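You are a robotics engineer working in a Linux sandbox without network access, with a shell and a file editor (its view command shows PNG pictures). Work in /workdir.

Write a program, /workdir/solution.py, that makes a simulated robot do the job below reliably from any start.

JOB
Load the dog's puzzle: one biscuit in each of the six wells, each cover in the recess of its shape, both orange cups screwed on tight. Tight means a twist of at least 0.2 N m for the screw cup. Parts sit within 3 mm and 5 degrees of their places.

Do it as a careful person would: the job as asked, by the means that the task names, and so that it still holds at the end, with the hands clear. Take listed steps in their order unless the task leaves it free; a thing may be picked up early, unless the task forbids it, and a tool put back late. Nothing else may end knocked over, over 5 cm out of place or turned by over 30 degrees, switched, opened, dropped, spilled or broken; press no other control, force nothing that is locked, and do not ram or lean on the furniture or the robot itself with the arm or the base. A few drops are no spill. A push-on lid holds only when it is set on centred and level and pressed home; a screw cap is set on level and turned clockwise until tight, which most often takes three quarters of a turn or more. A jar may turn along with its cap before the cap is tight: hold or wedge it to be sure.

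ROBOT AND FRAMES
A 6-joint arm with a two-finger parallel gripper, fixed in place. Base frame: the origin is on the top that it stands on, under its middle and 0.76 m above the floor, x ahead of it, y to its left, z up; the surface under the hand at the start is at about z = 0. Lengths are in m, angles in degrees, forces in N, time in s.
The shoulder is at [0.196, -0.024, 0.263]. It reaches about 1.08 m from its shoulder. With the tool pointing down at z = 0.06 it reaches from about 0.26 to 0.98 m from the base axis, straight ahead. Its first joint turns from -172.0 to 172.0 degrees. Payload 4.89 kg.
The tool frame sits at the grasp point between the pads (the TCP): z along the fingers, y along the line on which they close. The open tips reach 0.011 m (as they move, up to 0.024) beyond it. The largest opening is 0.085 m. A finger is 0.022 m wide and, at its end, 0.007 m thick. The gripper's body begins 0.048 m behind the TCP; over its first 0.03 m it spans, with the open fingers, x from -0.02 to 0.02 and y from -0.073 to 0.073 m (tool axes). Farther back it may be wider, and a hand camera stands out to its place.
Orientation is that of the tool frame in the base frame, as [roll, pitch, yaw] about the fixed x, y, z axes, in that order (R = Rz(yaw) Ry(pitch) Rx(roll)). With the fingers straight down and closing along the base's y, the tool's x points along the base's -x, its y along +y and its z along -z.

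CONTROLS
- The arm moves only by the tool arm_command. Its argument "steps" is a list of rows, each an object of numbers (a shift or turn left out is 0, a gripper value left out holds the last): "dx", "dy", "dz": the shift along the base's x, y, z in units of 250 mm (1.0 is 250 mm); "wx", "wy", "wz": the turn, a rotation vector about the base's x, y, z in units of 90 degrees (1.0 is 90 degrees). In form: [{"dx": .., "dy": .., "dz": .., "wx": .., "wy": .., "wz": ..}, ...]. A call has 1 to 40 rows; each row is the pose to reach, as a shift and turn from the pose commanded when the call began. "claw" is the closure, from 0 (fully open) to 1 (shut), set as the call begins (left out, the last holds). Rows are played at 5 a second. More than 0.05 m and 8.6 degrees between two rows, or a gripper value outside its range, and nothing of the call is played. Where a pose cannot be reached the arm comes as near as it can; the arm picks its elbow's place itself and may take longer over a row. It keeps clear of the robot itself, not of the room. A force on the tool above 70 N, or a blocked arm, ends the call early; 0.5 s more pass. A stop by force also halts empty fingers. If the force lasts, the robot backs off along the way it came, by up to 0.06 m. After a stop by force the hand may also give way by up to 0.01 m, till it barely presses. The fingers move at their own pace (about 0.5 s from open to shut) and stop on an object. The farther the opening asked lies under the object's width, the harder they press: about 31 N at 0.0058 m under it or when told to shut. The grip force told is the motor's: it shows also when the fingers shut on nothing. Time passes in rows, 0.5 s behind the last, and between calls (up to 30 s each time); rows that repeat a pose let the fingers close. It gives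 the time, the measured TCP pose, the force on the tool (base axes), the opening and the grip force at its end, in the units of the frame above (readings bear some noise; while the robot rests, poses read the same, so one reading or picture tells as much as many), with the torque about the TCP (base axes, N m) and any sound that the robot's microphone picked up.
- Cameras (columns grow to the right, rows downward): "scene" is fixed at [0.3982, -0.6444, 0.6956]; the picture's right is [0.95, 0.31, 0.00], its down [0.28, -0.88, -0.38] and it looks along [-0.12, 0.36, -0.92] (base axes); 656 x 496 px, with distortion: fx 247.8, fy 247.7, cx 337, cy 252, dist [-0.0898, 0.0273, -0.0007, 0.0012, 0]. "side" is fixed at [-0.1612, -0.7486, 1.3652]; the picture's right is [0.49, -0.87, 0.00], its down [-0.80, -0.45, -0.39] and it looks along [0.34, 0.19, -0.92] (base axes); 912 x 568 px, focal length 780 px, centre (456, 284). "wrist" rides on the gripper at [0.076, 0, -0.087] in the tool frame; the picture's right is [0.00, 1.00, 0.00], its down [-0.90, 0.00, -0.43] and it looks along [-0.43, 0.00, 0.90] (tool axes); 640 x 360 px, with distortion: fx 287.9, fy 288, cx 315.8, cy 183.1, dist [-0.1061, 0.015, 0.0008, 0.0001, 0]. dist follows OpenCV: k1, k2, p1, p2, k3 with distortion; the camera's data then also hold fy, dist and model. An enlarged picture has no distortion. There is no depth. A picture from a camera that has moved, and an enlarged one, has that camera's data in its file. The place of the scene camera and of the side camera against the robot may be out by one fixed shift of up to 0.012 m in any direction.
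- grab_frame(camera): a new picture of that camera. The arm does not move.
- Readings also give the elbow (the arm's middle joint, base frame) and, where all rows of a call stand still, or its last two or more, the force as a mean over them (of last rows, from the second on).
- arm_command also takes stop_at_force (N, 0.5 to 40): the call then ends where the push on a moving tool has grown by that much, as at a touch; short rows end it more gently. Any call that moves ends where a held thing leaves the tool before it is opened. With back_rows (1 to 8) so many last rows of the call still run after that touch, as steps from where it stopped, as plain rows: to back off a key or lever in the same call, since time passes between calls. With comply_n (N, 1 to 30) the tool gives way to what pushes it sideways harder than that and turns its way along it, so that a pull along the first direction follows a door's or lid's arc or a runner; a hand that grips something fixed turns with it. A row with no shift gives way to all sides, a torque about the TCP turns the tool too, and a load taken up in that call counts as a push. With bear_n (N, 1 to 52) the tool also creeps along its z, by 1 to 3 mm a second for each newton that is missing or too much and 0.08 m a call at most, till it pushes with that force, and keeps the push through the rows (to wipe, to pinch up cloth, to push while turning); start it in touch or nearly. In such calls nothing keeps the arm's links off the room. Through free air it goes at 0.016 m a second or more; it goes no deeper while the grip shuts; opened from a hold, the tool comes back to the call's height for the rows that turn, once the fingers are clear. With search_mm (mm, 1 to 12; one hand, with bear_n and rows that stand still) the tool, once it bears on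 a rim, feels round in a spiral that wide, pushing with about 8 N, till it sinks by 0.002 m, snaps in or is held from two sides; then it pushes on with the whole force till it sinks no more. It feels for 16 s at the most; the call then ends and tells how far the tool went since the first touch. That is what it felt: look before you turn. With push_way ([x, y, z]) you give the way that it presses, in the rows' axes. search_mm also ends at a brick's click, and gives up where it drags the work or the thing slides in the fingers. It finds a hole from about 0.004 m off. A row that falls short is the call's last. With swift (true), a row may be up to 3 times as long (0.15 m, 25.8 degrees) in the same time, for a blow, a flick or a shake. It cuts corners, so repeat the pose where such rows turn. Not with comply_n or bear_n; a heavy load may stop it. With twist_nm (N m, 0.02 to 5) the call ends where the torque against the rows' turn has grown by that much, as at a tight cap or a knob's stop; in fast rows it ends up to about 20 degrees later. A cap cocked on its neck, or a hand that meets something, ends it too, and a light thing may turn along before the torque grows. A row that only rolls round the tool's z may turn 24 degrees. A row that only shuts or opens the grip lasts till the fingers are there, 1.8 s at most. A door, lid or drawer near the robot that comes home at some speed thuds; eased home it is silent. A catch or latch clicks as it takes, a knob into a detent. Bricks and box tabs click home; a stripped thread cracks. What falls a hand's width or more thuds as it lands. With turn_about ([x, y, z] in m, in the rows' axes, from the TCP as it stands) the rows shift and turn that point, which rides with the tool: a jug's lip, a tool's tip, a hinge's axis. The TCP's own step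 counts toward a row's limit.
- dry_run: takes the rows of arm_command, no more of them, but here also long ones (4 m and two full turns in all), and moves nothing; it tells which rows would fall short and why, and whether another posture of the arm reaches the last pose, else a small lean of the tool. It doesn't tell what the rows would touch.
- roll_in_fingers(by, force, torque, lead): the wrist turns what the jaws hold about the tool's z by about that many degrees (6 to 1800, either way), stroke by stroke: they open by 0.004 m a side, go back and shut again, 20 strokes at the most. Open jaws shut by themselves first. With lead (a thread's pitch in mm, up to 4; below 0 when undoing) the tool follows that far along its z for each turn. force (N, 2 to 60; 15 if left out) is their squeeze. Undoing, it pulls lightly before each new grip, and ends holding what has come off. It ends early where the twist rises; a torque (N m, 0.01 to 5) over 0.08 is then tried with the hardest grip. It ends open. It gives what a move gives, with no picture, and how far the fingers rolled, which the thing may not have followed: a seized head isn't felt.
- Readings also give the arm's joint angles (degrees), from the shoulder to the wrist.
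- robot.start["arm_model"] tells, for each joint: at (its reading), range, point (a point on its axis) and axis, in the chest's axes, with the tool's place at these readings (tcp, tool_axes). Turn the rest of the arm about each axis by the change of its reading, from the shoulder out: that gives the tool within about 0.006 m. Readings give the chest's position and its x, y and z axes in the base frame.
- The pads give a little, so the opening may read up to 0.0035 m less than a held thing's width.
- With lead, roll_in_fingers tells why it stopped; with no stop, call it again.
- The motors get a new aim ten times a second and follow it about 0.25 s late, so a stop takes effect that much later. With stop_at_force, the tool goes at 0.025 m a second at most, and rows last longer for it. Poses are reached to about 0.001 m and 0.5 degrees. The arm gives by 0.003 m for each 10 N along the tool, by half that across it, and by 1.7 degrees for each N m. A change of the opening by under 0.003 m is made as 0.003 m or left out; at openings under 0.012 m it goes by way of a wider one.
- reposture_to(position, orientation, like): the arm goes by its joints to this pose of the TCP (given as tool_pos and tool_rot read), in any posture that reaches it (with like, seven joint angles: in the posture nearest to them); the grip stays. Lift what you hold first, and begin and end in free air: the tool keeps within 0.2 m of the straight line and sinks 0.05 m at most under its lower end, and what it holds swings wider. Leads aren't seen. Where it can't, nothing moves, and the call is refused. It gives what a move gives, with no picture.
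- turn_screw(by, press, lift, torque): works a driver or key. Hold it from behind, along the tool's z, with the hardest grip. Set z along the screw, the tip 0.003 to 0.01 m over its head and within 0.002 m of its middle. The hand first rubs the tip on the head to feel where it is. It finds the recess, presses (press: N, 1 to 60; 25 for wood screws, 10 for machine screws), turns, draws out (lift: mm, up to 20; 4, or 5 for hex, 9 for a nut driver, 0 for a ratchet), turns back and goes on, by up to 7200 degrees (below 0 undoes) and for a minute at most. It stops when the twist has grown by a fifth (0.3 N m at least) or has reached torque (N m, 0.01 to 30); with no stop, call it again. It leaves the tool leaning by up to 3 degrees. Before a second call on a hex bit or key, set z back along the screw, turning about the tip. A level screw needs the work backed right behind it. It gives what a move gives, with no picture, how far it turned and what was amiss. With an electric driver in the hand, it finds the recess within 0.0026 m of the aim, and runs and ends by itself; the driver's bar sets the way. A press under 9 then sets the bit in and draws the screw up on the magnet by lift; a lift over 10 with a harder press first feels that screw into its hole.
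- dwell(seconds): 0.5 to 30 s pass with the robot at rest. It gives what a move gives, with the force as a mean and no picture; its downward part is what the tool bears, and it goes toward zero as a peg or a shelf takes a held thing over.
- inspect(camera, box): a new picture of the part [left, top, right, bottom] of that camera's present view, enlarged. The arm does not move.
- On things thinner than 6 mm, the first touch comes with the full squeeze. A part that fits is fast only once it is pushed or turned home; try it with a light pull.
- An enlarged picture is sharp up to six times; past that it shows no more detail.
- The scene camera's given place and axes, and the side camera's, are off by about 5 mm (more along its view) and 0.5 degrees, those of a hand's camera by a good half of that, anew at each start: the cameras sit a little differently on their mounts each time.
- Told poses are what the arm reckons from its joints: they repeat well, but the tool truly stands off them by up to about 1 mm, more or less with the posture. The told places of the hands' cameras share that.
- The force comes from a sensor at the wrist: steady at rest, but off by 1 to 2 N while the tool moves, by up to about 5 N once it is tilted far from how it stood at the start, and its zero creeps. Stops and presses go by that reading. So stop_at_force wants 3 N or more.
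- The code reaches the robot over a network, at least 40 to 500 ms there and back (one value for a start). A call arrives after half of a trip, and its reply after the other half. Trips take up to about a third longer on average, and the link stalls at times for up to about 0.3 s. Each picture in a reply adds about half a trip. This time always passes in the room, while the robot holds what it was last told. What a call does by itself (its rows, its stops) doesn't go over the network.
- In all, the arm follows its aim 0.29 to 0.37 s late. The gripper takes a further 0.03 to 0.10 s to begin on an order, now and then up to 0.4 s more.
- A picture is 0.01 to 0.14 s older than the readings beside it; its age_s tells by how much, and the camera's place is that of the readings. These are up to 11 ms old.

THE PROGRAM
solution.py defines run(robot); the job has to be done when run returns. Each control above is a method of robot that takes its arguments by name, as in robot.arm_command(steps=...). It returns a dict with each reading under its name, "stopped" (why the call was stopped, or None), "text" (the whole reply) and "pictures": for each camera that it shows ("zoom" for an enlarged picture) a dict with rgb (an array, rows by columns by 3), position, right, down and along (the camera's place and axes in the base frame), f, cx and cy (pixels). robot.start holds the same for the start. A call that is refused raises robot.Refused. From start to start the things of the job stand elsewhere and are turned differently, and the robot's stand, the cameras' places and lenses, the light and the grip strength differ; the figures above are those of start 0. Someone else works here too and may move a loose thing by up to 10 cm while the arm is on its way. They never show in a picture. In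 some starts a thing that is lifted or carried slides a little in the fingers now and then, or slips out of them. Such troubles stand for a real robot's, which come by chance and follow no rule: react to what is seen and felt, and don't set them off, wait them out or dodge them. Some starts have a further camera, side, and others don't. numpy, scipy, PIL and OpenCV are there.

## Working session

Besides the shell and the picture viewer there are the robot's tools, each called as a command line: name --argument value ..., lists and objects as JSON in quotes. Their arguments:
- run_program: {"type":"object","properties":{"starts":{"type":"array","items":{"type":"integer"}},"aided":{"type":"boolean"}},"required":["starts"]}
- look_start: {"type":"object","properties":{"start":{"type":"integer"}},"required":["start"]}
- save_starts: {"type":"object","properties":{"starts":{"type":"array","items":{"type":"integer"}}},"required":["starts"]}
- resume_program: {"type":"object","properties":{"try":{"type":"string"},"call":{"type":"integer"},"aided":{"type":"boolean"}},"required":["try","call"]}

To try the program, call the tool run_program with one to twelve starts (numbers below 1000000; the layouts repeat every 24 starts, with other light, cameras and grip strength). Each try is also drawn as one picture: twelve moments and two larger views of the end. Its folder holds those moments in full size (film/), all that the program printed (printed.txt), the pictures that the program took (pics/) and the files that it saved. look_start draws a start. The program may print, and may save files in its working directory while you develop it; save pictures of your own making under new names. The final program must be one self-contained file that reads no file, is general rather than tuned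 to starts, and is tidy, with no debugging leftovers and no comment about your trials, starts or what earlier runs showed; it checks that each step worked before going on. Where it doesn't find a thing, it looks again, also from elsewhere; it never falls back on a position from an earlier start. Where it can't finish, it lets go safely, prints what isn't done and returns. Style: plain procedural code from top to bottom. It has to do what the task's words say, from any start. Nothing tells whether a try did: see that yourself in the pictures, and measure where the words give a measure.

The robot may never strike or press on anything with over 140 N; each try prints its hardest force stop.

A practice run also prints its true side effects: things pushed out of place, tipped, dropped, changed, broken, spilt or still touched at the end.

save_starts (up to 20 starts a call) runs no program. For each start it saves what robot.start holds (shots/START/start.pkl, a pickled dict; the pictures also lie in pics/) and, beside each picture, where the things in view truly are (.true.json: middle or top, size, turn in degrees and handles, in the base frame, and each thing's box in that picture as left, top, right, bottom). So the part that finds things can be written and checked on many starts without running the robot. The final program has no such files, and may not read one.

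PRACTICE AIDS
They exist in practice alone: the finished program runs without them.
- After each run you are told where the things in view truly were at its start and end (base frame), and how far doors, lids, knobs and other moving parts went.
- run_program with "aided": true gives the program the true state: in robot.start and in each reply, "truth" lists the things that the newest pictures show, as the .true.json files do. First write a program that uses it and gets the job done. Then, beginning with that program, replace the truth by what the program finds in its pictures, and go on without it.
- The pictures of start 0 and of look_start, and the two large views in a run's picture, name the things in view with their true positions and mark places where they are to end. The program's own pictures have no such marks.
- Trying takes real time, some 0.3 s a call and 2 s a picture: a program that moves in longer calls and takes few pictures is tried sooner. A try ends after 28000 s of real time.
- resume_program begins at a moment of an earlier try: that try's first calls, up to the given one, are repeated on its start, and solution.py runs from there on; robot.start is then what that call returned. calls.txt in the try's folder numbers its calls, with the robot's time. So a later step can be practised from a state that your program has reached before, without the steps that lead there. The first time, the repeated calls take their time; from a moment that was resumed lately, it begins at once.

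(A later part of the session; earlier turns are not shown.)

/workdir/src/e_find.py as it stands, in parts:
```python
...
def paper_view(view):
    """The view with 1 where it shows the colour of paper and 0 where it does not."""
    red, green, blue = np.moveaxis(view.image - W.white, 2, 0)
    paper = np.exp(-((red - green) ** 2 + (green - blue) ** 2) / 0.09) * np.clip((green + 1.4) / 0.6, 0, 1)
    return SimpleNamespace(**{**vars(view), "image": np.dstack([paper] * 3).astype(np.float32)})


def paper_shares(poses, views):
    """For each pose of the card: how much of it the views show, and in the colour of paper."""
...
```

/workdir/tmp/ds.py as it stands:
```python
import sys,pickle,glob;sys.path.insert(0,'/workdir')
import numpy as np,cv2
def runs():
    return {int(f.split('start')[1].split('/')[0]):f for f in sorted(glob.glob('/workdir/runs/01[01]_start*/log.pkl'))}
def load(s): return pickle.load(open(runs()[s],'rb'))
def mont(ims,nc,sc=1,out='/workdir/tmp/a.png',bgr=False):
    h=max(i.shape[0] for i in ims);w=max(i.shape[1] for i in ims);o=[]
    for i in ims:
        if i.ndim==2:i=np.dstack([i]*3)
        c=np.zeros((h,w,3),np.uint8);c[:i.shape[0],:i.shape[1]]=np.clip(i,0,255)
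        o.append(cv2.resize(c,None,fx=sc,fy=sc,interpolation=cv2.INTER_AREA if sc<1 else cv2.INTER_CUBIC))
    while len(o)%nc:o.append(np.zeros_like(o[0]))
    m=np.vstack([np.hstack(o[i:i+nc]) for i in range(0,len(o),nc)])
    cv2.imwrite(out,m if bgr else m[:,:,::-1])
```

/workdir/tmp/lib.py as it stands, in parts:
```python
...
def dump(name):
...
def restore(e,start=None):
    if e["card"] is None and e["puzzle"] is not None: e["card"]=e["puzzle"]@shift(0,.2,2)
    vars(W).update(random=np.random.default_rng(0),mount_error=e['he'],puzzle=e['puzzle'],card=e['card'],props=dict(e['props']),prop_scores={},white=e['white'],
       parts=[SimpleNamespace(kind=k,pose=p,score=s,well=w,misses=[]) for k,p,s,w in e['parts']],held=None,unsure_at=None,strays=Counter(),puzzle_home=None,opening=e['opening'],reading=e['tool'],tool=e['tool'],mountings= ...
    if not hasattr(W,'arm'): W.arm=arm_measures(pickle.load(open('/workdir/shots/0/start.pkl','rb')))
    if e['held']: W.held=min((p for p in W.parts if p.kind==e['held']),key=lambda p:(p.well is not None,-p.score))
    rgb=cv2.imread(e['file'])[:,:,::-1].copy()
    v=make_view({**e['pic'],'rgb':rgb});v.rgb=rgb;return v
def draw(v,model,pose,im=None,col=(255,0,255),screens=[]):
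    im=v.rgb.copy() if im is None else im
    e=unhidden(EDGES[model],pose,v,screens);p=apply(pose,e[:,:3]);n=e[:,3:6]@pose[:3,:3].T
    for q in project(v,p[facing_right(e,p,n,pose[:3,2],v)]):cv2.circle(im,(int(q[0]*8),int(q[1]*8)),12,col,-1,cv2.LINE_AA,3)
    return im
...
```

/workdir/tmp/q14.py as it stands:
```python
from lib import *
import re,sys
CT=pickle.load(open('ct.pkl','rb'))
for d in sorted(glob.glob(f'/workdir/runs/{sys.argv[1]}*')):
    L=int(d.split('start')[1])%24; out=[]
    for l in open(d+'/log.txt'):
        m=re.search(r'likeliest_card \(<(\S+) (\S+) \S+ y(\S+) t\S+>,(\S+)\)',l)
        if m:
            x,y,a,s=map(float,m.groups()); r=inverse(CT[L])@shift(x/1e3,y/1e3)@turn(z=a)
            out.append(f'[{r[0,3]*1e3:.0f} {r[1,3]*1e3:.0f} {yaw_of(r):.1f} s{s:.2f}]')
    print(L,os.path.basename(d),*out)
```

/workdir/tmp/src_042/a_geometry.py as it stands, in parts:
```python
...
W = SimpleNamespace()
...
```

run_program --starts '[211,206,202,213,199,200,201,204,205,196,163,215]' --aided true

```text
start 211: the program ran to its end; ended at 166 s after 73 calls; force stops 0; side effects: none; picture: runs/044_start211/film.png
truly, at the start (base frame, m): dog puzzle middle [0.634, 0.029, 0.024], turned 121.0 degrees; bone biscuit middle [0.366, -0.048, 0.016], turned -150.0 degrees; bone biscuit middle [0.442, -0.043, 0.016], turned -76.0 degrees; bone biscuit middle [0.254, -0.213, 0.012], turned -99.0 degrees; bone biscuit middle [0.493, -0.137, 0.006], turned -73.0 degrees; bone biscuit middle [0.397, -0.111, 0.016], turned 24.0 degrees; bone biscuit middle [0.414, -0.207, 0.006], turned -153.0 degrees; square cover middle [0.868, 0.37, 0.026], turned 45.0 degrees; pentagon cover middle [0.629, 0.315, 0.026], turned -29.0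 degrees; round cover middle [0.767, 0.301, 0.026], turned 29.0 degrees; hexagon cover middle [0.794, 0.443, 0.026], turned 45.0 degrees; screw cup middle [0.82, 0.185, 0.012], turned -100.0 degrees; screw cup middle [0.723, 0.373, 0.022], turned 45.0 degrees; leaflet middle [0.287, 0.219, 0.133], turned 51.0 degrees; pepper mill middle [0.229, 0.445, 0.09], turned 145.0 degrees; pillar candle middle [0.296, 0.496, 0.067], turned 44.0 degrees
truly, at the end (base frame, m): dog puzzle middle [0.634, 0.029, 0.024], turned 121.0 degrees; bone biscuit middle [0.366, -0.048, 0.016], turned -150.0 degrees; bone biscuit middle [0.442, -0.043, 0.016], turned -76.0 degrees; bone biscuit middle [0.254, -0.213, 0.012], turned -99.0 degrees; bone biscuit middle [0.493, -0.137, 0.006], turned -73.0 degrees; bone biscuit middle [0.397, -0.111, 0.016], turned 24.0 degrees; bone biscuit middle [0.414, -0.207, 0.006], turned -153.0 degrees; square cover middle [0.868, 0.37, 0.026], turned 45.0 degrees; pentagon cover middle [0.629, 0.315, 0.026], turned -29.0 degrees; round cover middle [0.767, 0.301, 0.026], turned 29.0 degrees; hexagon cover middle [0.794, 0.443, 0.026], turned 45.0 degrees; screw cup middle [0.82, 0.185, 0.012], turned -100.0 degrees; screw cup middle [0.723, 0.373, 0.022], turned 45.0 degrees
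calibrated 111.7 slid
The puzzle is loaded.

start 206: the program ran to its end; ended at 186 s after 78 calls; force stops 0; side effects: none; picture: runs/044_start206/film.png
truly, at the start (base frame, m): dog puzzle middle [0.52, -0.3, 0.024], turned 0.0 degrees; bone biscuit middle [0.15, -0.34, 0.016], turned -145.0 degrees; bone biscuit middle [0.101, -0.388, 0.016], turned 1.0 degrees; bone biscuit middle [0.214, -0.323, 0.016], turned -94.0 degrees; bone biscuit middle [0.336, -0.341, 0.016], turned -78.0 degrees; bone biscuit middle [0.293, -0.385, 0.016], turned 89.0 degrees; bone biscuit middle [0.244, -0.437, 0.006], turned -172.0 degrees; square cover middle [0.925, -0.352, 0.026], turned 0.0 degrees; pentagon cover middle [0.72, -0.186, 0.024], turned -171.0 degrees; round cover middle [0.777, -0.316, 0.026], turned -28.0 degrees; hexagon cover middle [0.925, -0.248, 0.026], turned 0.0 degrees; screw cup middle [0.728, -0.448, 0.012], turned -107.0 degrees; screw cup middle [0.806, -0.227, 0.022], turned -9.0 degrees; pepper mill middle [0.526, 0.138, 0.09], turned 97.0 degrees; leaflet middle [0.415, -0.025, 0.133], turned 1.0 degrees; drinking glass middle [0.427, 0.127, 0.055], turned 90.0 degrees
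truly, at the end (base frame, m): dog puzzle middle [0.52, -0.3, 0.024], turned 0.0 degrees; bone biscuit middle [0.15, -0.34, 0.016], turned -145.0 degrees; bone biscuit middle [0.101, -0.388, 0.016], turned 1.0 degrees; bone biscuit middle [0.214, -0.323, 0.016], turned -94.0 degrees; bone biscuit middle [0.336, -0.341, 0.016], turned -78.0 degrees; bone biscuit middle [0.293, -0.385, 0.016], turned 89.0 degrees; bone biscuit middle [0.244, -0.437, 0.006], turned -172.0 degrees; square cover middle [0.925, -0.352, 0.026], turned 0.0 degrees; pentagon cover middle [0.72, -0.186, 0.024], turned -171.0 degrees; round cover middle [0.777, -0.316, 0.026], turned -28.0 degrees; hexagon cover middle [0.925, -0.248, 0.026], turned 0.0 degrees; screw cup middle [0.728, -0.448, 0.012], turned -107.0 degrees; screw cup middle [0.806, -0.227, 0.022], turned -9.0 degrees; leaflet middle [0.421, -0.026, 0.133], turned 0.0 degrees
calibrated 138.9 slid
The puzzle is loaded.

start 202: the program ran to its end; ended at 198 s after 76 calls; force stops 0; side effects: none; picture: runs/044_start202/film.png
truly, at the start (base frame, m): dog puzzle middle [0.47, -0.3, 0.024], turned 0.0 degrees; bone biscuit middle [0.085, -0.439, 0.011], turned -178.0 degrees; bone biscuit middle [0.137, -0.271, 0.016], turned 123.0 degrees; bone biscuit middle [0.17, -0.352, 0.016], turned -48.0 degrees; bone biscuit middle [-0.004, -0.389, 0.006], turned 77.0 degrees; bone biscuit middle [0.0, -0.319, 0.006], turned -106.0 degrees; bone biscuit middle [0.253, -0.329, 0.016], turned 48.0 degrees; square cover middle [0.875, -0.352, 0.026], turned 0.0 degrees; pentagon cover middle [0.675, -0.245, 0.026], turned 0.0 degrees; round cover middle [0.675, -0.327, 0.026], turned 21.0 degrees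; hexagon cover middle [0.875, -0.248, 0.026], turned 0.0 degrees; screw cup middle [0.691, -0.432, 0.017], turned 48.0 degrees; screw cup middle [0.775, -0.248, 0.022], turned 0.0 degrees; pillar candle middle [0.558, 0.135, 0.067], turned 0.0 degrees; pepper mill middle [0.476, 0.133, 0.09], turned 102.0 degrees; pillar candle middle [0.646, 0.133, 0.047], turned 10.0 degrees
truly, at the end (base frame, m): dog puzzle middle [0.47, -0.3, 0.024], turned 0.0 degrees; bone biscuit middle [0.085, -0.439, 0.011], turned -178.0 degrees; bone biscuit middle [0.137, -0.271, 0.016], turned 123.0 degrees; bone biscuit middle [0.17, -0.352, 0.016], turned -48.0 degrees; bone biscuit middle [-0.004, -0.389, 0.006], turned 77.0 degrees; bone biscuit middle [0.0, -0.319, 0.006], turned -106.0 degrees; bone biscuit middle [0.253, -0.329, 0.016], turned 48.0 degrees; square cover middle [0.875, -0.352, 0.026], turned 0.0 degrees; pentagon cover middle [0.675, -0.245, 0.026], turned 0.0 degrees; round cover middle [0.675, -0.327, 0.026], turned 21.0 degrees; hexagon cover middle [0.875, -0.248, 0.026], turned 0.0 degrees; screw cup middle [0.691, -0.432, 0.017], turned 48.0 degrees; screw cup middle [0.775, -0.248, 0.022], turned 0.0 degrees; leaflet middle [0.411, -0.047, 0.133], turned -2.0 degrees
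calibrated 144.8 slid
The puzzle is loaded.

start 213: the program ran to its end; ended at 174 s after 76 calls; force stops 0; side effects: none; picture: runs/044_start213/film.png
truly, at the start (base frame, m): dog puzzle middle [0.519, -0.306, 0.024], turned 1.0 degrees; bone biscuit middle [0.324, -0.355, 0.016], turned 56.0 degrees; bone biscuit middle [0.087, -0.436, 0.006], turned -117.0 degrees; bone biscuit middle [0.225, -0.242, 0.016], turned -25.0 degrees; bone biscuit middle [0.156, -0.254, 0.016], turned -121.0 degrees; bone biscuit middle [0.308, -0.285, 0.016], turned 55.0 degrees; bone biscuit middle [0.333, -0.431, 0.006], turned -154.0 degrees; square cover middle [0.925, -0.352, 0.026], turned 0.0 degrees; pentagon cover middle [0.734, -0.443, 0.016], turned 14.0 degrees; round cover middle [0.825, -0.352, 0.026], turned 0.0 degrees; hexagon cover middle [0.822, -0.169, 0.021], turned -178.0 degrees; screw cup middle [0.725, -0.352, 0.022], turned 0.0 degrees; screw cup middle [0.725, -0.271, 0.022], turned 18.0 degrees; pillar candle middle [0.61, 0.125, 0.067], turned 2.0 degrees; pepper mill middle [0.522, 0.149, 0.09], turned 103.0 degrees; pillar candle middle [0.7, 0.1, 0.047], turned 9.0 degrees
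truly, at the end (base frame, m): dog puzzle middle [0.519, -0.306, 0.024], turned 1.0 degrees; bone biscuit middle [0.324, -0.355, 0.016], turned 56.0 degrees; bone biscuit middle [0.087, -0.436, 0.006], turned -117.0 degrees; bone biscuit middle [0.225, -0.242, 0.016], turned -25.0 degrees; bone biscuit middle [0.156, -0.254, 0.016], turned -121.0 degrees; bone biscuit middle [0.308, -0.285, 0.016], turned 55.0 degrees; bone biscuit middle [0.333, -0.431, 0.006], turned -154.0 degrees; square cover middle [0.925, -0.352, 0.026], turned 0.0 degrees; pentagon cover middle [0.734, -0.443, 0.016], turned 14.0 degrees; round cover middle [0.825, -0.352, 0.026], turned 0.0 degrees; hexagon cover middle [0.822, -0.169, 0.021], turned -178.0 degrees; screw cup middle [0.725, -0.352, 0.022], turned 0.0 degrees; screw cup middle [0.725, -0.271, 0.022], turned 18.0 degrees; leaflet middle [0.416, -0.032, 0.133], turned -1.0 degrees
calibrated 126.6 slid
The puzzle is loaded.

start 199: the program ran to its end; ended at 181 s after 73 calls; force stops 0; side effects: none; picture: runs/044_start199/film.png
truly, at the start (base frame, m): dog puzzle middle [0.507, -0.36, 0.024], turned -4.0 degrees; bone biscuit middle [0.044, -0.41, 0.006], turned 0.0 degrees; bone biscuit middle [0.144, -0.382, 0.016], turned -56.0 degrees; bone biscuit middle [0.111, -0.313, 0.016], turned 104.0 degrees; bone biscuit middle [0.236, -0.381, 0.016], turned -82.0 degrees; bone biscuit middle [0.199, -0.495, 0.006], turned 111.0 degrees; bone biscuit middle [0.292, -0.35, 0.016], turned -179.0 degrees; square cover middle [0.925, -0.402, 0.026], turned 0.0 degrees; pentagon cover middle [0.725, -0.294, 0.026], turned 0.0 degrees; round cover middle [0.809, -0.299, 0.026], turned 85.0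 degrees; hexagon cover middle [0.925, -0.298, 0.026], turned 0.0 degrees; screw cup middle [0.764, -0.376, 0.022], turned 5.0 degrees; screw cup middle [0.793, -0.487, 0.012], turned -168.0 degrees; leaflet middle [0.44, -0.133, 0.133], turned 1.0 degrees; biscuit board middle [0.215, -0.35, 0.005], turned 0.0 degrees
truly, at the end (base frame, m): dog puzzle middle [0.507, -0.36, 0.024], turned -4.0 degrees; bone biscuit middle [0.044, -0.41, 0.006], turned 0.0 degrees; bone biscuit middle [0.144, -0.382, 0.016], turned -56.0 degrees; bone biscuit middle [0.111, -0.313, 0.016], turned 104.0 degrees; bone biscuit middle [0.236, -0.381, 0.016], turned -82.0 degrees; bone biscuit middle [0.199, -0.495, 0.006], turned 111.0 degrees; bone biscuit middle [0.292, -0.35, 0.016], turned -179.0 degrees; square cover middle [0.925, -0.402, 0.026], turned 0.0 degrees; pentagon cover middle [0.725, -0.294, 0.026], turned 0.0 degrees; round cover middle [0.809, -0.299, 0.026], turned 85.0 degrees; hexagon cover middle [0.925, -0.298, 0.026], turned 0.0 degrees; screw cup middle [0.764, -0.376, 0.022], turned 5.0 degrees; screw cup middle [0.793, -0.487, 0.012], turned -168.0 degrees; leaflet middle [0.44, -0.133, 0.133], turned 1.0 degrees
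calibrated 131.1 slid
The puzzle is loaded.

start 200: the program ran to its end; ended at 221 s after 92 calls; force stops 0; side effects: none; picture: runs/044_start200/film.png
truly, at the start (base frame, m): dog puzzle middle [0.52, -0.35, 0.024], turned 0.0 degrees; bone biscuit middle [0.073, -0.238, 0.006], turned 94.0 degrees; bone biscuit middle [0.273, -0.493, 0.006], turned 94.0 degrees; bone biscuit middle [0.054, -0.465, 0.006], turned -148.0 degrees; bone biscuit middle [0.202, -0.356, 0.016], turned -28.0 degrees; bone biscuit middle [0.119, -0.464, 0.012], turned 89.0 degrees; bone biscuit middle [0.347, -0.352, 0.013], turned -65.0 degrees; square cover middle [0.925, -0.402, 0.026], turned 0.0 degrees; pentagon cover middle [0.752, -0.49, 0.016], turned -36.0 degrees; round cover middle [0.825, -0.402, 0.026], turned 0.0 degrees; hexagon cover middle [0.925, -0.298, 0.026], turned 0.0 degrees; screw cup middle [0.733, -0.343, 0.022], turned 123.0 degrees; screw cup middle [0.825, -0.298, 0.022], turned 0.0 degrees; pepper mill middle [0.52, 0.062, 0.09], turned 99.0 degrees; pillar candle middle [0.608, 0.085, 0.067], turned 0.0 degrees; pillar candle middle [0.696, 0.085, 0.047], turned 0.0 degrees
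truly, at the end (base frame, m): dog puzzle middle [0.52, -0.35, 0.024], turned 0.0 degrees; bone biscuit middle [0.073, -0.238, 0.006], turned 94.0 degrees; bone biscuit middle [0.273, -0.493, 0.006], turned 94.0 degrees; bone biscuit middle [0.054, -0.465, 0.006], turned -148.0 degrees; bone biscuit middle [0.202, -0.356, 0.016], turned -28.0 degrees; bone biscuit middle [0.119, -0.464, 0.012], turned 89.0 degrees; bone biscuit middle [0.347, -0.352, 0.013], turned -65.0 degrees; square cover middle [0.925, -0.402, 0.026], turned 0.0 degrees; pentagon cover middle [0.752, -0.49, 0.016], turned -36.0 degrees; round cover middle [0.825, -0.402, 0.026], turned 0.0 degrees; hexagon cover middle [0.925, -0.298, 0.026], turned 0.0 degrees; screw cup middle [0.733, -0.343, 0.022], turned 123.0 degrees; screw cup middle [0.825, -0.298, 0.022], turned 0.0 degrees; leaflet middle [0.434, -0.097, 0.133], turned -1.0 degrees
calibrated 175.2 slid
The puzzle is loaded.

start 201: the program ran to its end; ended at 174 s after 73 calls; force stops 0; side effects: none; picture: runs/044_start201/film.png
truly, at the start (base frame, m): dog puzzle middle [0.52, -0.35, 0.024], turned 0.0 degrees; bone biscuit middle [0.059, -0.406, 0.006], turned 120.0 degrees; bone biscuit middle [0.15, -0.387, 0.016], turned -41.0 degrees; bone biscuit middle [0.272, -0.423, 0.016], turned 147.0 degrees; bone biscuit middle [0.125, -0.28, 0.016], turned 18.0 degrees; bone biscuit middle [0.107, -0.492, 0.006], turned 103.0 degrees; bone biscuit middle [0.221, -0.351, 0.016], turned 18.0 degrees; square cover middle [0.713, -0.492, 0.016], turned 9.0 degrees; pentagon cover middle [0.725, -0.295, 0.026], turned 0.0 degrees; round cover middle [0.825, -0.402, 0.026], turned 0.0 degrees; hexagon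 cover middle [0.925, -0.298, 0.026], turned 0.0 degrees; screw cup middle [0.725, -0.402, 0.022], turned 0.0 degrees; screw cup middle [0.825, -0.298, 0.022], turned 0.0 degrees; leaflet middle [0.466, -0.13, 0.133], turned 0.0 degrees; cover board middle [0.825, -0.35, 0.005], turned 0.0 degrees; pepper mill middle [0.522, 0.054, 0.09], turned 104.0 degrees
truly, at the end (base frame, m): dog puzzle middle [0.52, -0.35, 0.024], turned 0.0 degrees; bone biscuit middle [0.059, -0.406, 0.006], turned 120.0 degrees; bone biscuit middle [0.15, -0.387, 0.016], turned -41.0 degrees; bone biscuit middle [0.272, -0.423, 0.016], turned 147.0 degrees; bone biscuit middle [0.125, -0.28, 0.016], turned 18.0 degrees; bone biscuit middle [0.107, -0.492, 0.006], turned 103.0 degrees; bone biscuit middle [0.221, -0.351, 0.016], turned 18.0 degrees; square cover middle [0.713, -0.492, 0.016], turned 9.0 degrees; pentagon cover middle [0.725, -0.295, 0.026], turned 0.0 degrees; round cover middle [0.825, -0.402, 0.026], turned 0.0 degrees; hexagon cover middle [0.925, -0.298, 0.026], turned 0.0 degrees; screw cup middle [0.725, -0.402, 0.022], turned 0.0 degrees; screw cup middle [0.825, -0.298, 0.022], turned 0.0 degrees; leaflet middle [0.469, -0.129, 0.133], turned 0.0 degrees
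calibrated 128.8 slid
The puzzle is loaded.

start 204: the program ran to its end; ended at 149 s after 73 calls; force stops 0; side effects: none; picture: runs/044_start204/film.png
truly, at the start (base frame, m): dog puzzle middle [0.47, -0.35, 0.024], turned 0.0 degrees; bone biscuit middle [-0.008, -0.317, 0.006], turned -119.0 degrees; bone biscuit middle [0.303, -0.321, 0.006], turned -87.0 degrees; bone biscuit middle [0.294, -0.451, 0.013], turned 109.0 degrees; bone biscuit middle [0.081, -0.35, 0.016], turned 136.0 degrees; bone biscuit middle [0.184, -0.458, 0.011], turned 180.0 degrees; bone biscuit middle [0.083, -0.463, 0.012], turned 114.0 degrees; square cover middle [0.875, -0.402, 0.026], turned 0.0 degrees; pentagon cover middle [0.675, -0.294, 0.026], turned 0.0 degrees; round cover middle [0.775, -0.402, 0.026], turned 0.0 degrees; hexagon cover middle [0.875, -0.298, 0.026], turned 0.0 degrees; screw cup middle [0.712, -0.478, 0.017], turned -91.0 degrees; screw cup middle [0.775, -0.298, 0.022], turned 0.0 degrees; leaflet middle [0.423, -0.079, 0.133], turned 3.0 degrees; cover board middle [0.775, -0.35, 0.005], turned 0.0 degrees; dinner plate middle [0.83, -0.05, 0.013], turned 90.0 degrees
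truly, at the end (base frame, m): dog puzzle middle [0.47, -0.35, 0.024], turned 0.0 degrees; bone biscuit middle [-0.008, -0.317, 0.006], turned -119.0 degrees; bone biscuit middle [0.303, -0.321, 0.006], turned -87.0 degrees; bone biscuit middle [0.294, -0.451, 0.013], turned 109.0 degrees; bone biscuit middle [0.081, -0.35, 0.016], turned 136.0 degrees; bone biscuit middle [0.184, -0.458, 0.011], turned 180.0 degrees; bone biscuit middle [0.083, -0.463, 0.012], turned 114.0 degrees; square cover middle [0.875, -0.402, 0.026], turned 0.0 degrees; pentagon cover middle [0.675, -0.294, 0.026], turned 0.0 degrees; round cover middle [0.775, -0.402, 0.026], turned 0.0 degrees; hexagon cover middle [0.875, -0.298, 0.026], turned 0.0 degrees; screw cup middle [0.712, -0.478, 0.017], turned -91.0 degrees; screw cup middle [0.775, -0.298, 0.022], turned 0.0 degrees; leaflet middle [0.421, -0.079, 0.133], turned 3.0 degrees
calibrated 106.0 slid
The puzzle is loaded.

start 205: the program ran to its end; ended at 170 s after 75 calls; force stops 0; side effects: none; picture: runs/044_start205/film.png
truly, at the start (base frame, m): dog puzzle middle [0.495, -0.441, 0.024], turned 78.0 degrees; bone biscuit middle [0.05, -0.314, 0.006], turned 32.0 degrees; bone biscuit middle [0.155, -0.316, 0.016], turned -31.0 degrees; bone biscuit middle [0.259, -0.454, 0.014], turned 41.0 degrees; bone biscuit middle [0.096, -0.4, 0.016], turned -15.0 degrees; bone biscuit middle [0.041, -0.412, 0.006], turned 99.0 degrees; bone biscuit middle [0.338, -0.394, 0.016], turned -87.0 degrees; square cover middle [0.859, -0.224, 0.021], turned 87.0 degrees; pentagon cover middle [0.687, -0.296, 0.026], turned -178.0 degrees; round cover middle [0.825, -0.402, 0.026], turned 0.0 degrees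; hexagon cover middle [0.925, -0.298, 0.026], turned 0.0 degrees; screw cup middle [0.754, -0.492, 0.012], turned 62.0 degrees; screw cup middle [0.767, -0.278, 0.022], turned 173.0 degrees; leaflet middle [0.402, -0.106, 0.133], turned -7.0 degrees; pepper mill middle [0.527, 0.071, 0.09], turned 100.0 degrees; drinking glass middle [0.344, 0.085, 0.055], turned 90.0 degrees
truly, at the end (base frame, m): dog puzzle middle [0.495, -0.441, 0.024], turned 78.0 degrees; bone biscuit middle [0.05, -0.314, 0.006], turned 32.0 degrees; bone biscuit middle [0.155, -0.316, 0.016], turned -31.0 degrees; bone biscuit middle [0.259, -0.454, 0.014], turned 41.0 degrees; bone biscuit middle [0.096, -0.4, 0.016], turned -15.0 degrees; bone biscuit middle [0.041, -0.412, 0.006], turned 99.0 degrees; bone biscuit middle [0.338, -0.394, 0.016], turned -87.0 degrees; square cover middle [0.859, -0.224, 0.021], turned 87.0 degrees; pentagon cover middle [0.687, -0.296, 0.026], turned -178.0 degrees; round cover middle [0.825, -0.402, 0.026], turned 0.0 degrees; hexagon cover middle [0.925, -0.298, 0.026], turned 0.0 degrees; screw cup middle [0.754, -0.492, 0.012], turned 62.0 degrees; screw cup middle [0.767, -0.278, 0.022], turned 173.0 degrees; leaflet middle [0.4, -0.105, 0.133], turned -8.0 degrees
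calibrated 122.0 slid
The puzzle is loaded.

start 196: the program ran to its end; ended at 165 s after 73 calls; force stops 0; side effects: none; picture: runs/044_start196/film.png
truly, at the start (base frame, m): dog puzzle middle [0.51, -0.354, 0.024], turned -179.0 degrees; bone biscuit middle [0.042, -0.255, 0.006], turned 115.0 degrees; bone biscuit middle [0.312, -0.361, 0.016], turned -52.0 degrees; bone biscuit middle [0.252, -0.233, 0.016], turned -169.0 degrees; bone biscuit middle [0.316, -0.3, 0.016], turned 103.0 degrees; bone biscuit middle [0.162, -0.361, 0.015], turned -66.0 degrees; bone biscuit middle [0.107, -0.348, 0.016], turned -133.0 degrees; square cover middle [0.925, -0.302, 0.026], turned 0.0 degrees; pentagon cover middle [0.766, -0.397, 0.016], turned -174.0 degrees; round cover middle [0.825, -0.302, 0.026], turned 0.0 degrees; hexagon cover middle [0.925, -0.198, 0.026], turned 0.0 degrees; screw cup middle [0.705, -0.289, 0.022], turned 23.0 degrees; screw cup middle [0.766, -0.174, 0.022], turned -149.0 degrees; pillar candle middle [0.609, 0.18, 0.067], turned 2.0 degrees; pepper mill middle [0.524, 0.183, 0.09], turned 100.0 degrees; pillar candle middle [0.696, 0.177, 0.047], turned -1.0 degrees
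truly, at the end (base frame, m): dog puzzle middle [0.51, -0.354, 0.024], turned -179.0 degrees; bone biscuit middle [0.042, -0.255, 0.006], turned 115.0 degrees; bone biscuit middle [0.312, -0.361, 0.016], turned -52.0 degrees; bone biscuit middle [0.252, -0.233, 0.016], turned -169.0 degrees; bone biscuit middle [0.316, -0.3, 0.016], turned 103.0 degrees; bone biscuit middle [0.162, -0.361, 0.015], turned -66.0 degrees; bone biscuit middle [0.107, -0.348, 0.016], turned -133.0 degrees; square cover middle [0.925, -0.302, 0.026], turned 0.0 degrees; pentagon cover middle [0.766, -0.397, 0.016], turned -174.0 degrees; round cover middle [0.825, -0.302, 0.026], turned 0.0 degrees; hexagon cover middle [0.925, -0.198, 0.026], turned 0.0 degrees; screw cup middle [0.705, -0.289, 0.022], turned 23.0 degrees; screw cup middle [0.766, -0.174, 0.022], turned -149.0 degrees; leaflet middle [0.462, -0.005, 0.133], turned -7.0 degrees
calibrated 121.3 slid
The puzzle is loaded.

start 163: the program ran to its end; ended at 186 s after 86 calls; force stops 0; side effects: none; picture: runs/044_start163/film.png
truly, at the start (base frame, m): dog puzzle middle [0.634, 0.029, 0.024], turned 121.0 degrees; bone biscuit middle [0.366, -0.048, 0.016], turned -150.0 degrees; bone biscuit middle [0.442, -0.043, 0.016], turned -76.0 degrees; bone biscuit middle [0.254, -0.213, 0.012], turned -99.0 degrees; bone biscuit middle [0.493, -0.137, 0.006], turned -73.0 degrees; bone biscuit middle [0.397, -0.111, 0.016], turned 24.0 degrees; bone biscuit middle [0.414, -0.207, 0.006], turned -153.0 degrees; square cover middle [0.868, 0.37, 0.026], turned 45.0 degrees; pentagon cover middle [0.629, 0.315, 0.026], turned -29.0 degrees; round cover middle [0.767, 0.301, 0.026], turned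 29.0 degrees; hexagon cover middle [0.794, 0.443, 0.026], turned 45.0 degrees; screw cup middle [0.82, 0.185, 0.012], turned -100.0 degrees; screw cup middle [0.723, 0.373, 0.022], turned 45.0 degrees; pillar candle middle [0.369, 0.548, 0.047], turned 46.0 degrees; dinner plate middle [0.587, 0.587, 0.013], turned 135.0 degrees; pillar candle middle [0.296, 0.496, 0.067], turned 44.0 degrees
truly, at the end (base frame, m): dog puzzle middle [0.634, 0.029, 0.024], turned 121.0 degrees; bone biscuit middle [0.366, -0.048, 0.016], turned -150.0 degrees; bone biscuit middle [0.442, -0.043, 0.016], turned -76.0 degrees; bone biscuit middle [0.254, -0.213, 0.012], turned -99.0 degrees; bone biscuit middle [0.493, -0.137, 0.006], turned -73.0 degrees; bone biscuit middle [0.397, -0.111, 0.016], turned 24.0 degrees; bone biscuit middle [0.414, -0.207, 0.006], turned -153.0 degrees; square cover middle [0.868, 0.37, 0.026], turned 45.0 degrees; pentagon cover middle [0.629, 0.315, 0.026], turned -29.0 degrees; round cover middle [0.767, 0.301, 0.026], turned 29.0 degrees; hexagon cover middle [0.794, 0.443, 0.026], turned 45.0 degrees; screw cup middle [0.82, 0.185, 0.012], turned -100.0 degrees; screw cup middle [0.723, 0.373, 0.022], turned 45.0 degrees
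calibrated 135.3 slid
The puzzle is loaded.

start 215: the program ran to its end; ended at 168 s after 75 calls; force stops 0; side effects: none; picture: runs/044_start215/film.png
truly, at the start (base frame, m): dog puzzle middle [0.504, -0.46, 0.024], turned -176.0 degrees; bone biscuit middle [0.174, -0.287, 0.016], turned 151.0 degrees; bone biscuit middle [0.191, -0.458, 0.013], turned 155.0 degrees; bone biscuit middle [0.076, -0.412, 0.011], turned -110.0 degrees; bone biscuit middle [0.095, -0.279, 0.016], turned 71.0 degrees; bone biscuit middle [0.294, -0.335, 0.016], turned 31.0 degrees; bone biscuit middle [0.232, -0.308, 0.016], turned 62.0 degrees; square cover middle [0.925, -0.402, 0.026], turned 0.0 degrees; pentagon cover middle [0.728, -0.348, 0.026], turned 56.0 degrees; round cover middle [0.825, -0.402, 0.026], turned 0.0 degrees; hexagon cover middle [0.925, -0.298, 0.026], turned 0.0 degrees; screw cup middle [0.721, -0.475, 0.017], turned -151.0 degrees; screw cup middle [0.763, -0.25, 0.022], turned 173.0 degrees; biscuit board middle [0.215, -0.35, 0.005], turned 0.0 degrees; leaflet middle [0.448, -0.085, 0.133], turned -6.0 degrees
truly, at the end (base frame, m): dog puzzle middle [0.504, -0.46, 0.024], turned -176.0 degrees; bone biscuit middle [0.174, -0.287, 0.016], turned 151.0 degrees; bone biscuit middle [0.191, -0.458, 0.013], turned 155.0 degrees; bone biscuit middle [0.076, -0.412, 0.011], turned -110.0 degrees; bone biscuit middle [0.095, -0.279, 0.016], turned 71.0 degrees; bone biscuit middle [0.294, -0.335, 0.016], turned 31.0 degrees; bone biscuit middle [0.232, -0.308, 0.016], turned 62.0 degrees; square cover middle [0.925, -0.402, 0.026], turned 0.0 degrees; pentagon cover middle [0.728, -0.348, 0.026], turned 56.0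 degrees; round cover middle [0.825, -0.402, 0.026], turned 0.0 degrees; hexagon cover middle [0.925, -0.298, 0.026], turned 0.0 degrees; screw cup middle [0.721, -0.475, 0.017], turned -151.0 degrees; screw cup middle [0.763, -0.25, 0.022], turned 173.0 degrees; leaflet middle [0.449, -0.083, 0.133], turned -5.0 degrees
calibrated 123.8 slid
The puzzle is loaded.
```

```bash
cd /workdir/tmp && python q14.py 044; grep -E 'FAILED|!!|PRESS' ../runs/044*/log.txt; grep -E "look_at|glance|likeliest|feel_to" ../runs/044_start200/log.txt | cut -c1-200 | head -50
```

```text
19 044_start163 [2 -3 0.1 s0.49] [2 -2 -0.0 s0.47] [2 -0 -0.0 s0.45] [2 0 -0.0 s0.46] [33 2 0.1 s0.46] [148 4 -0.2 s0.42] [144 4 -0.2 s0.48] [5 2 1.0 s0.47]
4 044_start196 [5 5 0.1 s0.29] [5 5 0.3 s0.30] [1 1 0.4 s0.64] [1 1 0.4 s0.65] [60 7 0.2 s0.69] [60 5 0.2 s0.64] [-0 1 0.1 s0.56]
7 044_start199 [-2 -1 -0.5 s0.77] [-2 -1 -0.5 s0.78] [-2 0 -0.5 s0.74] [-2 1 -0.5 s0.74] [78 5 -0.5 s0.74] [77 3 -0.5 s0.65] [-1 -1 -0.5 s0.60]
8 044_start200 [1 -1 -0.2 s0.61] [1 -1 -0.2 s0.64] [-1 0 -0.3 s0.68] [-1 0 -0.3 s0.68] [84 5 -0.1 s0.73] [85 3 0.0 s0.61] [0 -0 0.5 s0.55]
9 044_start201 [-0 -2 0.4 s0.76] [-0 -2 0.4 s0.75] [-0 -0 0.5 s0.68] [-0 -0 0.4 s0.67] [52 4 -0.1 s0.70] [50 3 -0.2 s0.59] [1 -2 0.2 s0.58]
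10 044_start202 [4 3 0.3 s0.35] [5 2 0.9 s0.34] [1 -0 -0.3 s0.49] [2 0 -0.3 s0.50] [107 2 -0.3 s0.67] [104 1 -0.4 s0.60] [4 -1 -0.0 s0.48]
12 044_start204 [1 0 0.2 s0.78] [1 0 0.3 s0.76] [-1 0 0.2 s0.60] [-1 0 0.2 s0.61] [98 6 -0.2 s0.73] [100 4 -0.2 s0.60] [-4 0 -0.3 s0.55]
13 044_start205 [1 -1 -0.2 s0.75] [1 -0 -0.2 s0.74] [-1 -0 -0.2 s0.63] [-1 0 -0.2 s0.62] [104 5 -0.7 s0.74] [105 4 -0.6 s0.60] [-2 -1 -0.8 s0.53]
14 044_start206 [-22 3 -0.0 s0.21] [3 -2 0.4 s0.22] [2 -2 0.2 s0.28] [5 -2 -0.1 s0.44] [5 -1 -0.0 s0.46] [104 0 -0.3 s0.53] [99 2 -0.4 s0.67] [7 -3 -0.1 s0.47]
19 044_start211 [1 -1 -0.0 s0.66] [1 -1 0.1 s0.69] [-1 -1 0.4 s0.56] [-1 -2 -0.1 s0.53] [149 6 0.1 s0.74] [151 4 0.1 s0.57] [-1 -3 -0.0 s0.47]
21 044_start213 [1 3 -0.5 s0.41] [1 4 -0.7 s0.37] [-2 -1 -0.1 s0.57] [-3 -2 -0.4 s0.57] [103 3 -0.9 s0.74] [103 1 -0.9 s0.59] [0 -2 -0.5 s0.51]
23 044_start215 [-1 -1 0.6 s0.73] [-1 -1 0.6 s0.71] [-0 0 0.7 s0.63] [0 -0 0.7 s0.62] [64 5 0.8 s0.69] [63 4 0.8 s0.57] [1 0 1.0 s0.58]
  likeliest_card (<434.2 -195.2 0.0 y-1.2 t0.0>,0.6053)
  glance_at True [-23.9   0.5   0.5  15.  -15.  -90. ]
  likeliest_card (<433.9 -195.3 0.0 y-1.2 t0.0>,0.6415)
  [83s #31] look_at_card
   look_at True [-55.8   0.5   0.4  30.9  13.7  48.1]
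   look_at True [-54.9   0.3   0.4   9.2  11.9  21.9]
   likeliest_card (<432.3 -194.2 0.0 y-1.3 t0.0>,0.6801)
   -> look_at_card True
   look_at True [-40.4   0.8   0.3   4.3  14.4  73.2]
   [102s #40] look_at_card
    look_at True [-55.9   0.5   0.4  30.9  13.6  48. ]
    look_at True [-54.9   0.3   0.4   9.2  11.9  21.8]
    likeliest_card (<432.5 -194.0 0.0 y-1.3 t0.0>,0.6806)
    -> look_at_card True
   feel_to False goal <435.9 -43.7 262.5 y178.7 t29.5> at <435.9 -43.7 262.5 y178.7 t29.5> F [-0.4, 0.5, -0.8]
   feel_to False goal <520.8 -41.9 262.5 y178.7 t29.5> at <520.8 -41.9 262.5 y178.7 t29.5> F [-0.5, 0.5, -0.7]
   [139s #53] look_at_card
    look_at True [-48.    0.5   0.4  29.9  15.9  52. ]
    look_at True [-58.3   0.4   0.4  21.9  21.1  11.9]
    likeliest_card (<517.5 -191.1 0.0 y-1.1 t0.0>,0.7335)
    -> look_at_card True
  look_at True [ -50.6    0.6    0.3    0.    -0.  -163.7]
  look_at True [ -49.3    0.5    0.1    0.    -0.  -162.4]
  look_at True [-53.8   0.6   0.1   0.   -0.   73.2]
  look_at True [-48.1   0.6   0.1   0.   -0.  -41.1]
  [175s #72] look_at_card
   look_at True [-47.9   0.5   0.4  29.9  15.9  52. ]
   look_at True [-58.3   0.4   0.4  21.9  21.1  11.8]
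   likeliest_card (<518.4 -193.2 0.0 y-1.0 t0.0>,0.6126)
   -> look_at_card True
  feel_to False goal <521.1 -42.9 262.5 y179.0 t29.5> at <521.1 -42.9 262.5 y179.0 t29.5> F [0.0, 0.1, -0.7]
  feel_to False goal <435.0 -44.0 262.5 y179.0 t29.5> at <435.0 -44.0 262.5 y179.0 t29.5> F [0.1, -0.1, -0.8]
  [208s #85] look_at_card
   look_at True [-55.9   0.5   0.4  30.9  13.6  48. ]
   look_at True [-55.    0.3   0.4   9.2  11.9  21.7]
   likeliest_card (<433.4 -194.8 0.0 y-0.5 t0.0>,0.5491)
   -> look_at_card True
```

```bash
cd /workdir/tmp && grep -E "look_at|glance|likeliest|feel_to|set_open" ../runs/044_start163/log.txt | cut -c1-200 | head -44; head -24 ../runs/044_start206/log.txt; cat > q20.py <<'EOF'
from lib import *
CT=pickle.load(open('ct.pkl','rb'))
D=dump('044_start206')
ims=[]
for e in D[1:9]:
    v=restore(e); W.white=D[9]['white']
    im=draw(v,'card',CT[14]); pv=paper_view(v)
    ims+= [im,(pv.image*255)]
    print(paper_shares(CT[14][None],[pv]))
mont(ims,4,0.5)
EOF
python q20.py
```

```text
  likeliest_card (<365.4 158.2 0.0 y51.1 t0.0>,0.492)
  glance_at True [  33.5    0.5    0.5   30.   -15.  -120. ]
  likeliest_card (<364.9 158.6 0.0 y51.0 t0.0>,0.4679)
  [30s #12] look_at_card
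   look_at True [ 39.2   0.4   0.4  15.2 -15.  -28.7]
   look_at False [ 39.2   0.4   0.4  15.4 -15.  -28.6]
   glance_at True [ 39.2   0.5   0.5  30.  -15.  -60. ]
   likeliest_card (<363.1 159.6 0.0 y51.0 t0.0>,0.4465)
   -> look_at_card True
   look_at False [ 39.1   0.5   0.5  29.9 -14.9 -59.9]
   [40s #18] look_at_card
    look_at True [ 39.3   0.5   0.4  30.5 -14.8 -26.9]
    look_at False [ 39.2   0.5   0.4  30.5 -14.7 -27.2]
    glance_at True [ 39.2   0.5   0.5  30.  -15.  -60. ]
    likeliest_card (<363.0 159.8 0.0 y51.0 t0.0>,0.4622)
    -> look_at_card True
   feel_to False goal <274.5 289.3 262.5 y-129.0 t29.5> at <274.5 289.3 262.5 y-129.0 t29.5> F [-0.1, -0.2, 2.1]
   set_opening 0.0000 -> 0.0028 31.6N
   feel_to True goal <362.7 404.3 262.5 y-129.0 t29.5> at <292.5 314.3 262.7 y-128.8 t29.7> F [1.2, 0.9, 2.0]
   set_opening 0.0350 -> 0.0347 0.0N
   [67s #32] look_at_card
    look_at True [30.2  0.5  0.4 29.5 -5.6 20.3]
    look_at True [ 24.7   0.4   0.4  14.4  -4.3 -16.2]
    likeliest_card (<381.3 185.1 0.0 y51.1 t0.0>,0.4646)
    -> look_at_card True
   feel_to False goal <264.4 279.6 262.5 y-128.9 t29.5> at <264.4 279.6 262.5 y-128.9 t29.5> F [0.7, 0.1, 2.6]
   set_opening 0.0000 -> 0.0032 31.3N
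   feel_to False goal <334.3 369.3 262.5 y-128.9 t29.5> at <334.3 369.3 262.5 y-128.9 t29.5> F [-0.3, -0.3, 1.3]
   set_opening 0.0350 -> 0.0347 0.1N
   [99s #46] look_at_card
    look_at True [ 9.8  0.5  0.4 30.1 15.6 51.6]
    look_at True [-12.8   0.3   0.4  18.5  28.5  28.4]
    likeliest_card (<452.5 275.7 0.0 y50.8 t0.0>,0.4191)
    -> look_at_card True
  look_at True [ -11.6    0.6    0.3    0.    -0.  -134.2]
  look_at True [  -8.2    0.5    0.1    0.    -0.  -130.8]
  look_at True [-14.3   0.6   0.1   0.   -0.   73.1]
  look_at True [-10.3   0.6   0.1   0.2   0.2 -12.8]
  [135s #64] look_at_card
   look_at True [ 9.9  0.5  0.4 30.  15.7 51.6]
   look_at True [-12.6   0.3   0.4  18.4  28.6  28.7]
   likeliest_card (<449.2 272.7 0.0 y50.8 t0.0>,0.4781)
   -> look_at_card True
  feel_to False goal <361.1 402.6 262.5 y-129.2 t29.5> at <361.1 402.6 262.5 y-129.2 t29.5> F [0.8, 0.2, 1.9]
 [0s #0] find_scene
  search puzzle sketch (v3,v5,v7,v9) (<522.2 -299.0 0.0 y1.2 t0.0>,0.5414)
  search puzzle (v3,v5,v7,v9) (<523.1 -302.8 0.0 y1.5 t0.0>,0.3567)
  search puzzle (v3,v5,v7,v9) (<523.3 -303.7 0.0 y-178.9 t0.0>,0.2222)
  refine puzzle (<523.8 -302.0 0.0 y1.3 t0.0>,0.9062)
   search card (v3,v5,v7,v9) (<398.8 -117.7 0.0 y1.6 t0.0>,0.2148)
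   refine card (<394.2 -118.5 0.0 y1.0 t0.0>,0.2619)
  likeliest_card (<394.2 -118.5 0.0 y1.0 t0.0>,0.2148)
  glance_at True [  -5.     0.3    0.5   -0.   -15.  -120. ]
   search card (v3,v5,v7,v9,v13) (<421.7 -124.9 0.0 y1.7 t0.0>,0.2157)
   refine card (<419.9 -123.4 0.0 y1.4 t0.0>,0.3012)
  likeliest_card (<419.9 -123.4 0.0 y1.4 t0.0>,0.2157)
  glance_at True [  -5.3    0.5    0.5   15.   -15.  -120. ]
   search card (v3,v5,v7,v9,v13,v16) (<420.9 -124.5 0.0 y1.6 t0.0>,0.2792)
   refine card (<419.2 -123.4 0.0 y1.2 t0.0>,0.3861)
  likeliest_card (<419.2 -123.4 0.0 y1.2 t0.0>,0.2792)
  [40s #16] look_at_card
   look_at True [-35.2   0.4   0.4  20.3   6.3  61.4]
   look_at True [-31.8   0.3   0.5   0.   -0.  -24.1]
    search card (v20,v23) (<419.8 -123.9 0.0 y1.1 t0.0>,0.4352)
    refine card (<421.7 -123.3 0.0 y0.9 t0.0>,0.5972)
   likeliest_card (<421.7 -123.3 0.0 y0.9 t0.0>,0.4352)
   -> look_at_card True
 CARD <421.7 -123.3 0.0 y0.9 t0.0>
[0.63]
[0.47]
[0.84]
[0.88]
[0.79]
[0.77]
[0.72]
[0.7]
```

View /workdir/tmp/a.png

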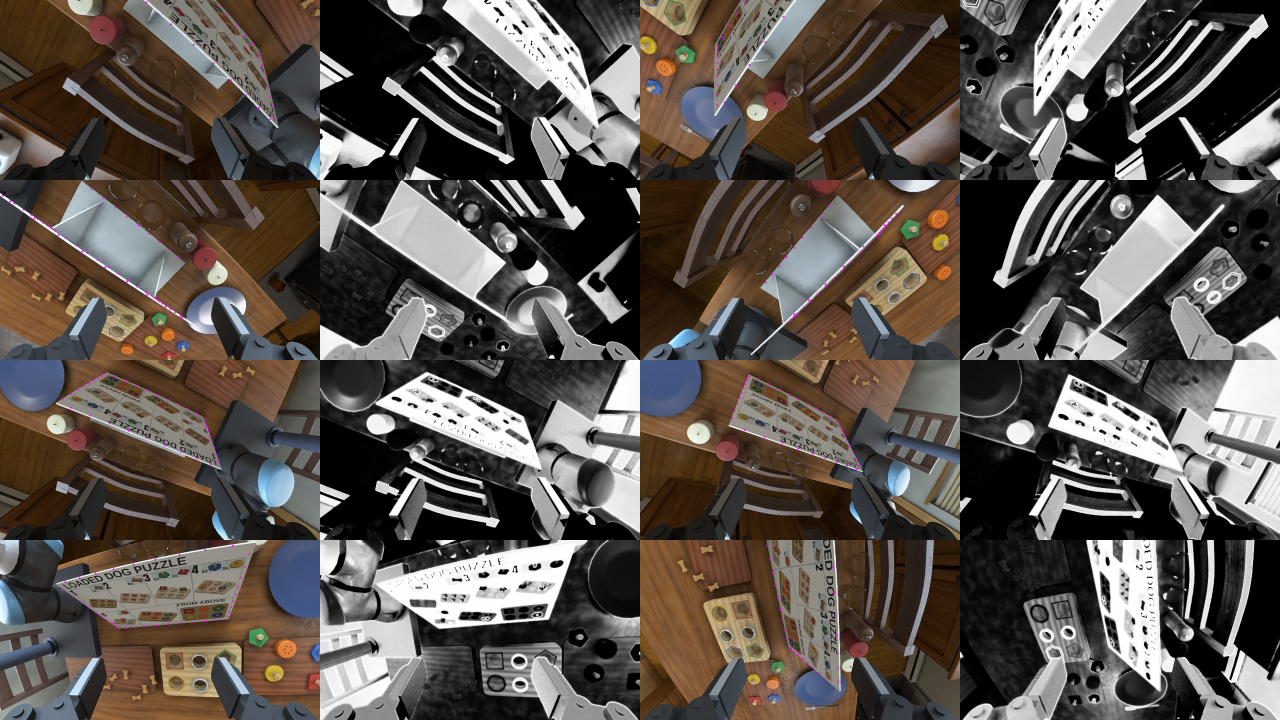

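```bash
cd /workdir && sed -n 26,36p runs/044_start163/calls.txt | cut -c1-260; grep -n -B1 -A3 "feel_to True" runs/044_start163/log.txt | cut -c1-240; sed -n 60,94p src/z_debug.py
```

```text
26 48.3 s dry_run
27 52.2 s arm_command
28 56.7 s arm_command
29 59.1 s arm_command
30 62.5 s arm_command
31 64.5 s arm_command
32 66.6 s arm_command
33 67.0 s dry_run
34 71.0 s arm_command
35 71.3 s grab_frame
36 71.8 s dry_run
37-   set_opening 0.0000 -> 0.0028 31.6N
38:   feel_to True goal <362.7 404.3 262.5 y-129.0 t29.5> at <292.5 314.3 262.7 y-128.8 t29.7> F [1.2, 0.9, 2.0]
39-   set_opening 0.0350 -> 0.0347 0.0N
40-   [67s #32] look_at_card
41-    look_at True [30.2  0.5  0.4 29.5 -5.6 20.3]
def make_view(picture):
    v = _mv(picture); v.n = _calls[0]
    _dump.append(dict(n=v.n, stack=list(_stack), pic={k: x for k, x in picture.items() if k != "rgb"}, tool=W.tool, opening=W.opening,
                      he=W.mount_error, puzzle=W.puzzle, card=W.card, props=dict(W.props), grip=W.grip.copy() if W.held else None, white=getattr(W, "white", None),
                      held=W.held.kind if W.held else None, parts=[(p.kind, p.pose, p.score, p.well) for p in W.parts], truth=_truth.get("t")))
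    return v
_SKIP = ("t:", "tool_rot", "joint", "elbow", "chest", "wrist_force", "picture")
class _Robot:
    def __init__(s, r): s.r = r; s.start = r.start; s.Refused = r.Refused
    def __getattr__(s, n):
        def f(**k):
            _calls[0] += 1
            if W.reply.get("t", 0) > _CAP[0]: raise RuntimeError("dev time cap")
            try: r = getattr(s.r, n)(**k)
            except s.Refused as e: _w("REFUSED", n, e); raise
            if r.get("truth"): _truth["t"] = r["truth"]
            tx = " ".join(l for l in r["text"].split("\n") if not l.startswith(_SKIP))
            hp = [l for l in r["text"].split("\n") if "hardest press" in l]
            if hp and hp != _truth.get("hp"):
                _truth["hp"] = hp; _w("!! PRESS", f"#{_calls[0]}", n, hp, "joints", r.get("joint angles"), "from", W.reply.get("joint angles"), r["tool_pos"], _stack); print("PRESS", hp)
            if n == "roll_in_fingers" or "search_mm" in k: _w("!!", f"#{_calls[0]}", n, tx[:700])
            elif "bear_n" in k: _w("bear", r["tool_pos"], r["tool_rot"][2], r["moment"], r.get("mean force"), r["stopped"] or "")
            elif (r.get("stopped") and "as was asked" not in r["stopped"]) or "out of reach" in tx or "sound" in tx or "thud" in tx or "heard" in tx:
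                _w("!!", f"#{_calls[0]}", n, tx[:400])
            if n == "dry_run" and "would fall short" in r["text"]: _w("dry:", r["text"][:130].replace("\n", " "))
            return r
        return f
_run = run
def run(robot):
    t0, c0 = _time.time(), _time.process_time()
    try: _run(_Robot(robot))
    except RuntimeError as e: print(e)
    finally:
        _w("END", f"robot {W.reply.get('t')} real {_time.time() - t0:.0f} cpu {_time.process_time() - c0:.0f} calls {_calls[0]} pics {len(_dump)}")
        _pk.dump(_dump, open("dump.pkl", "wb"))
```

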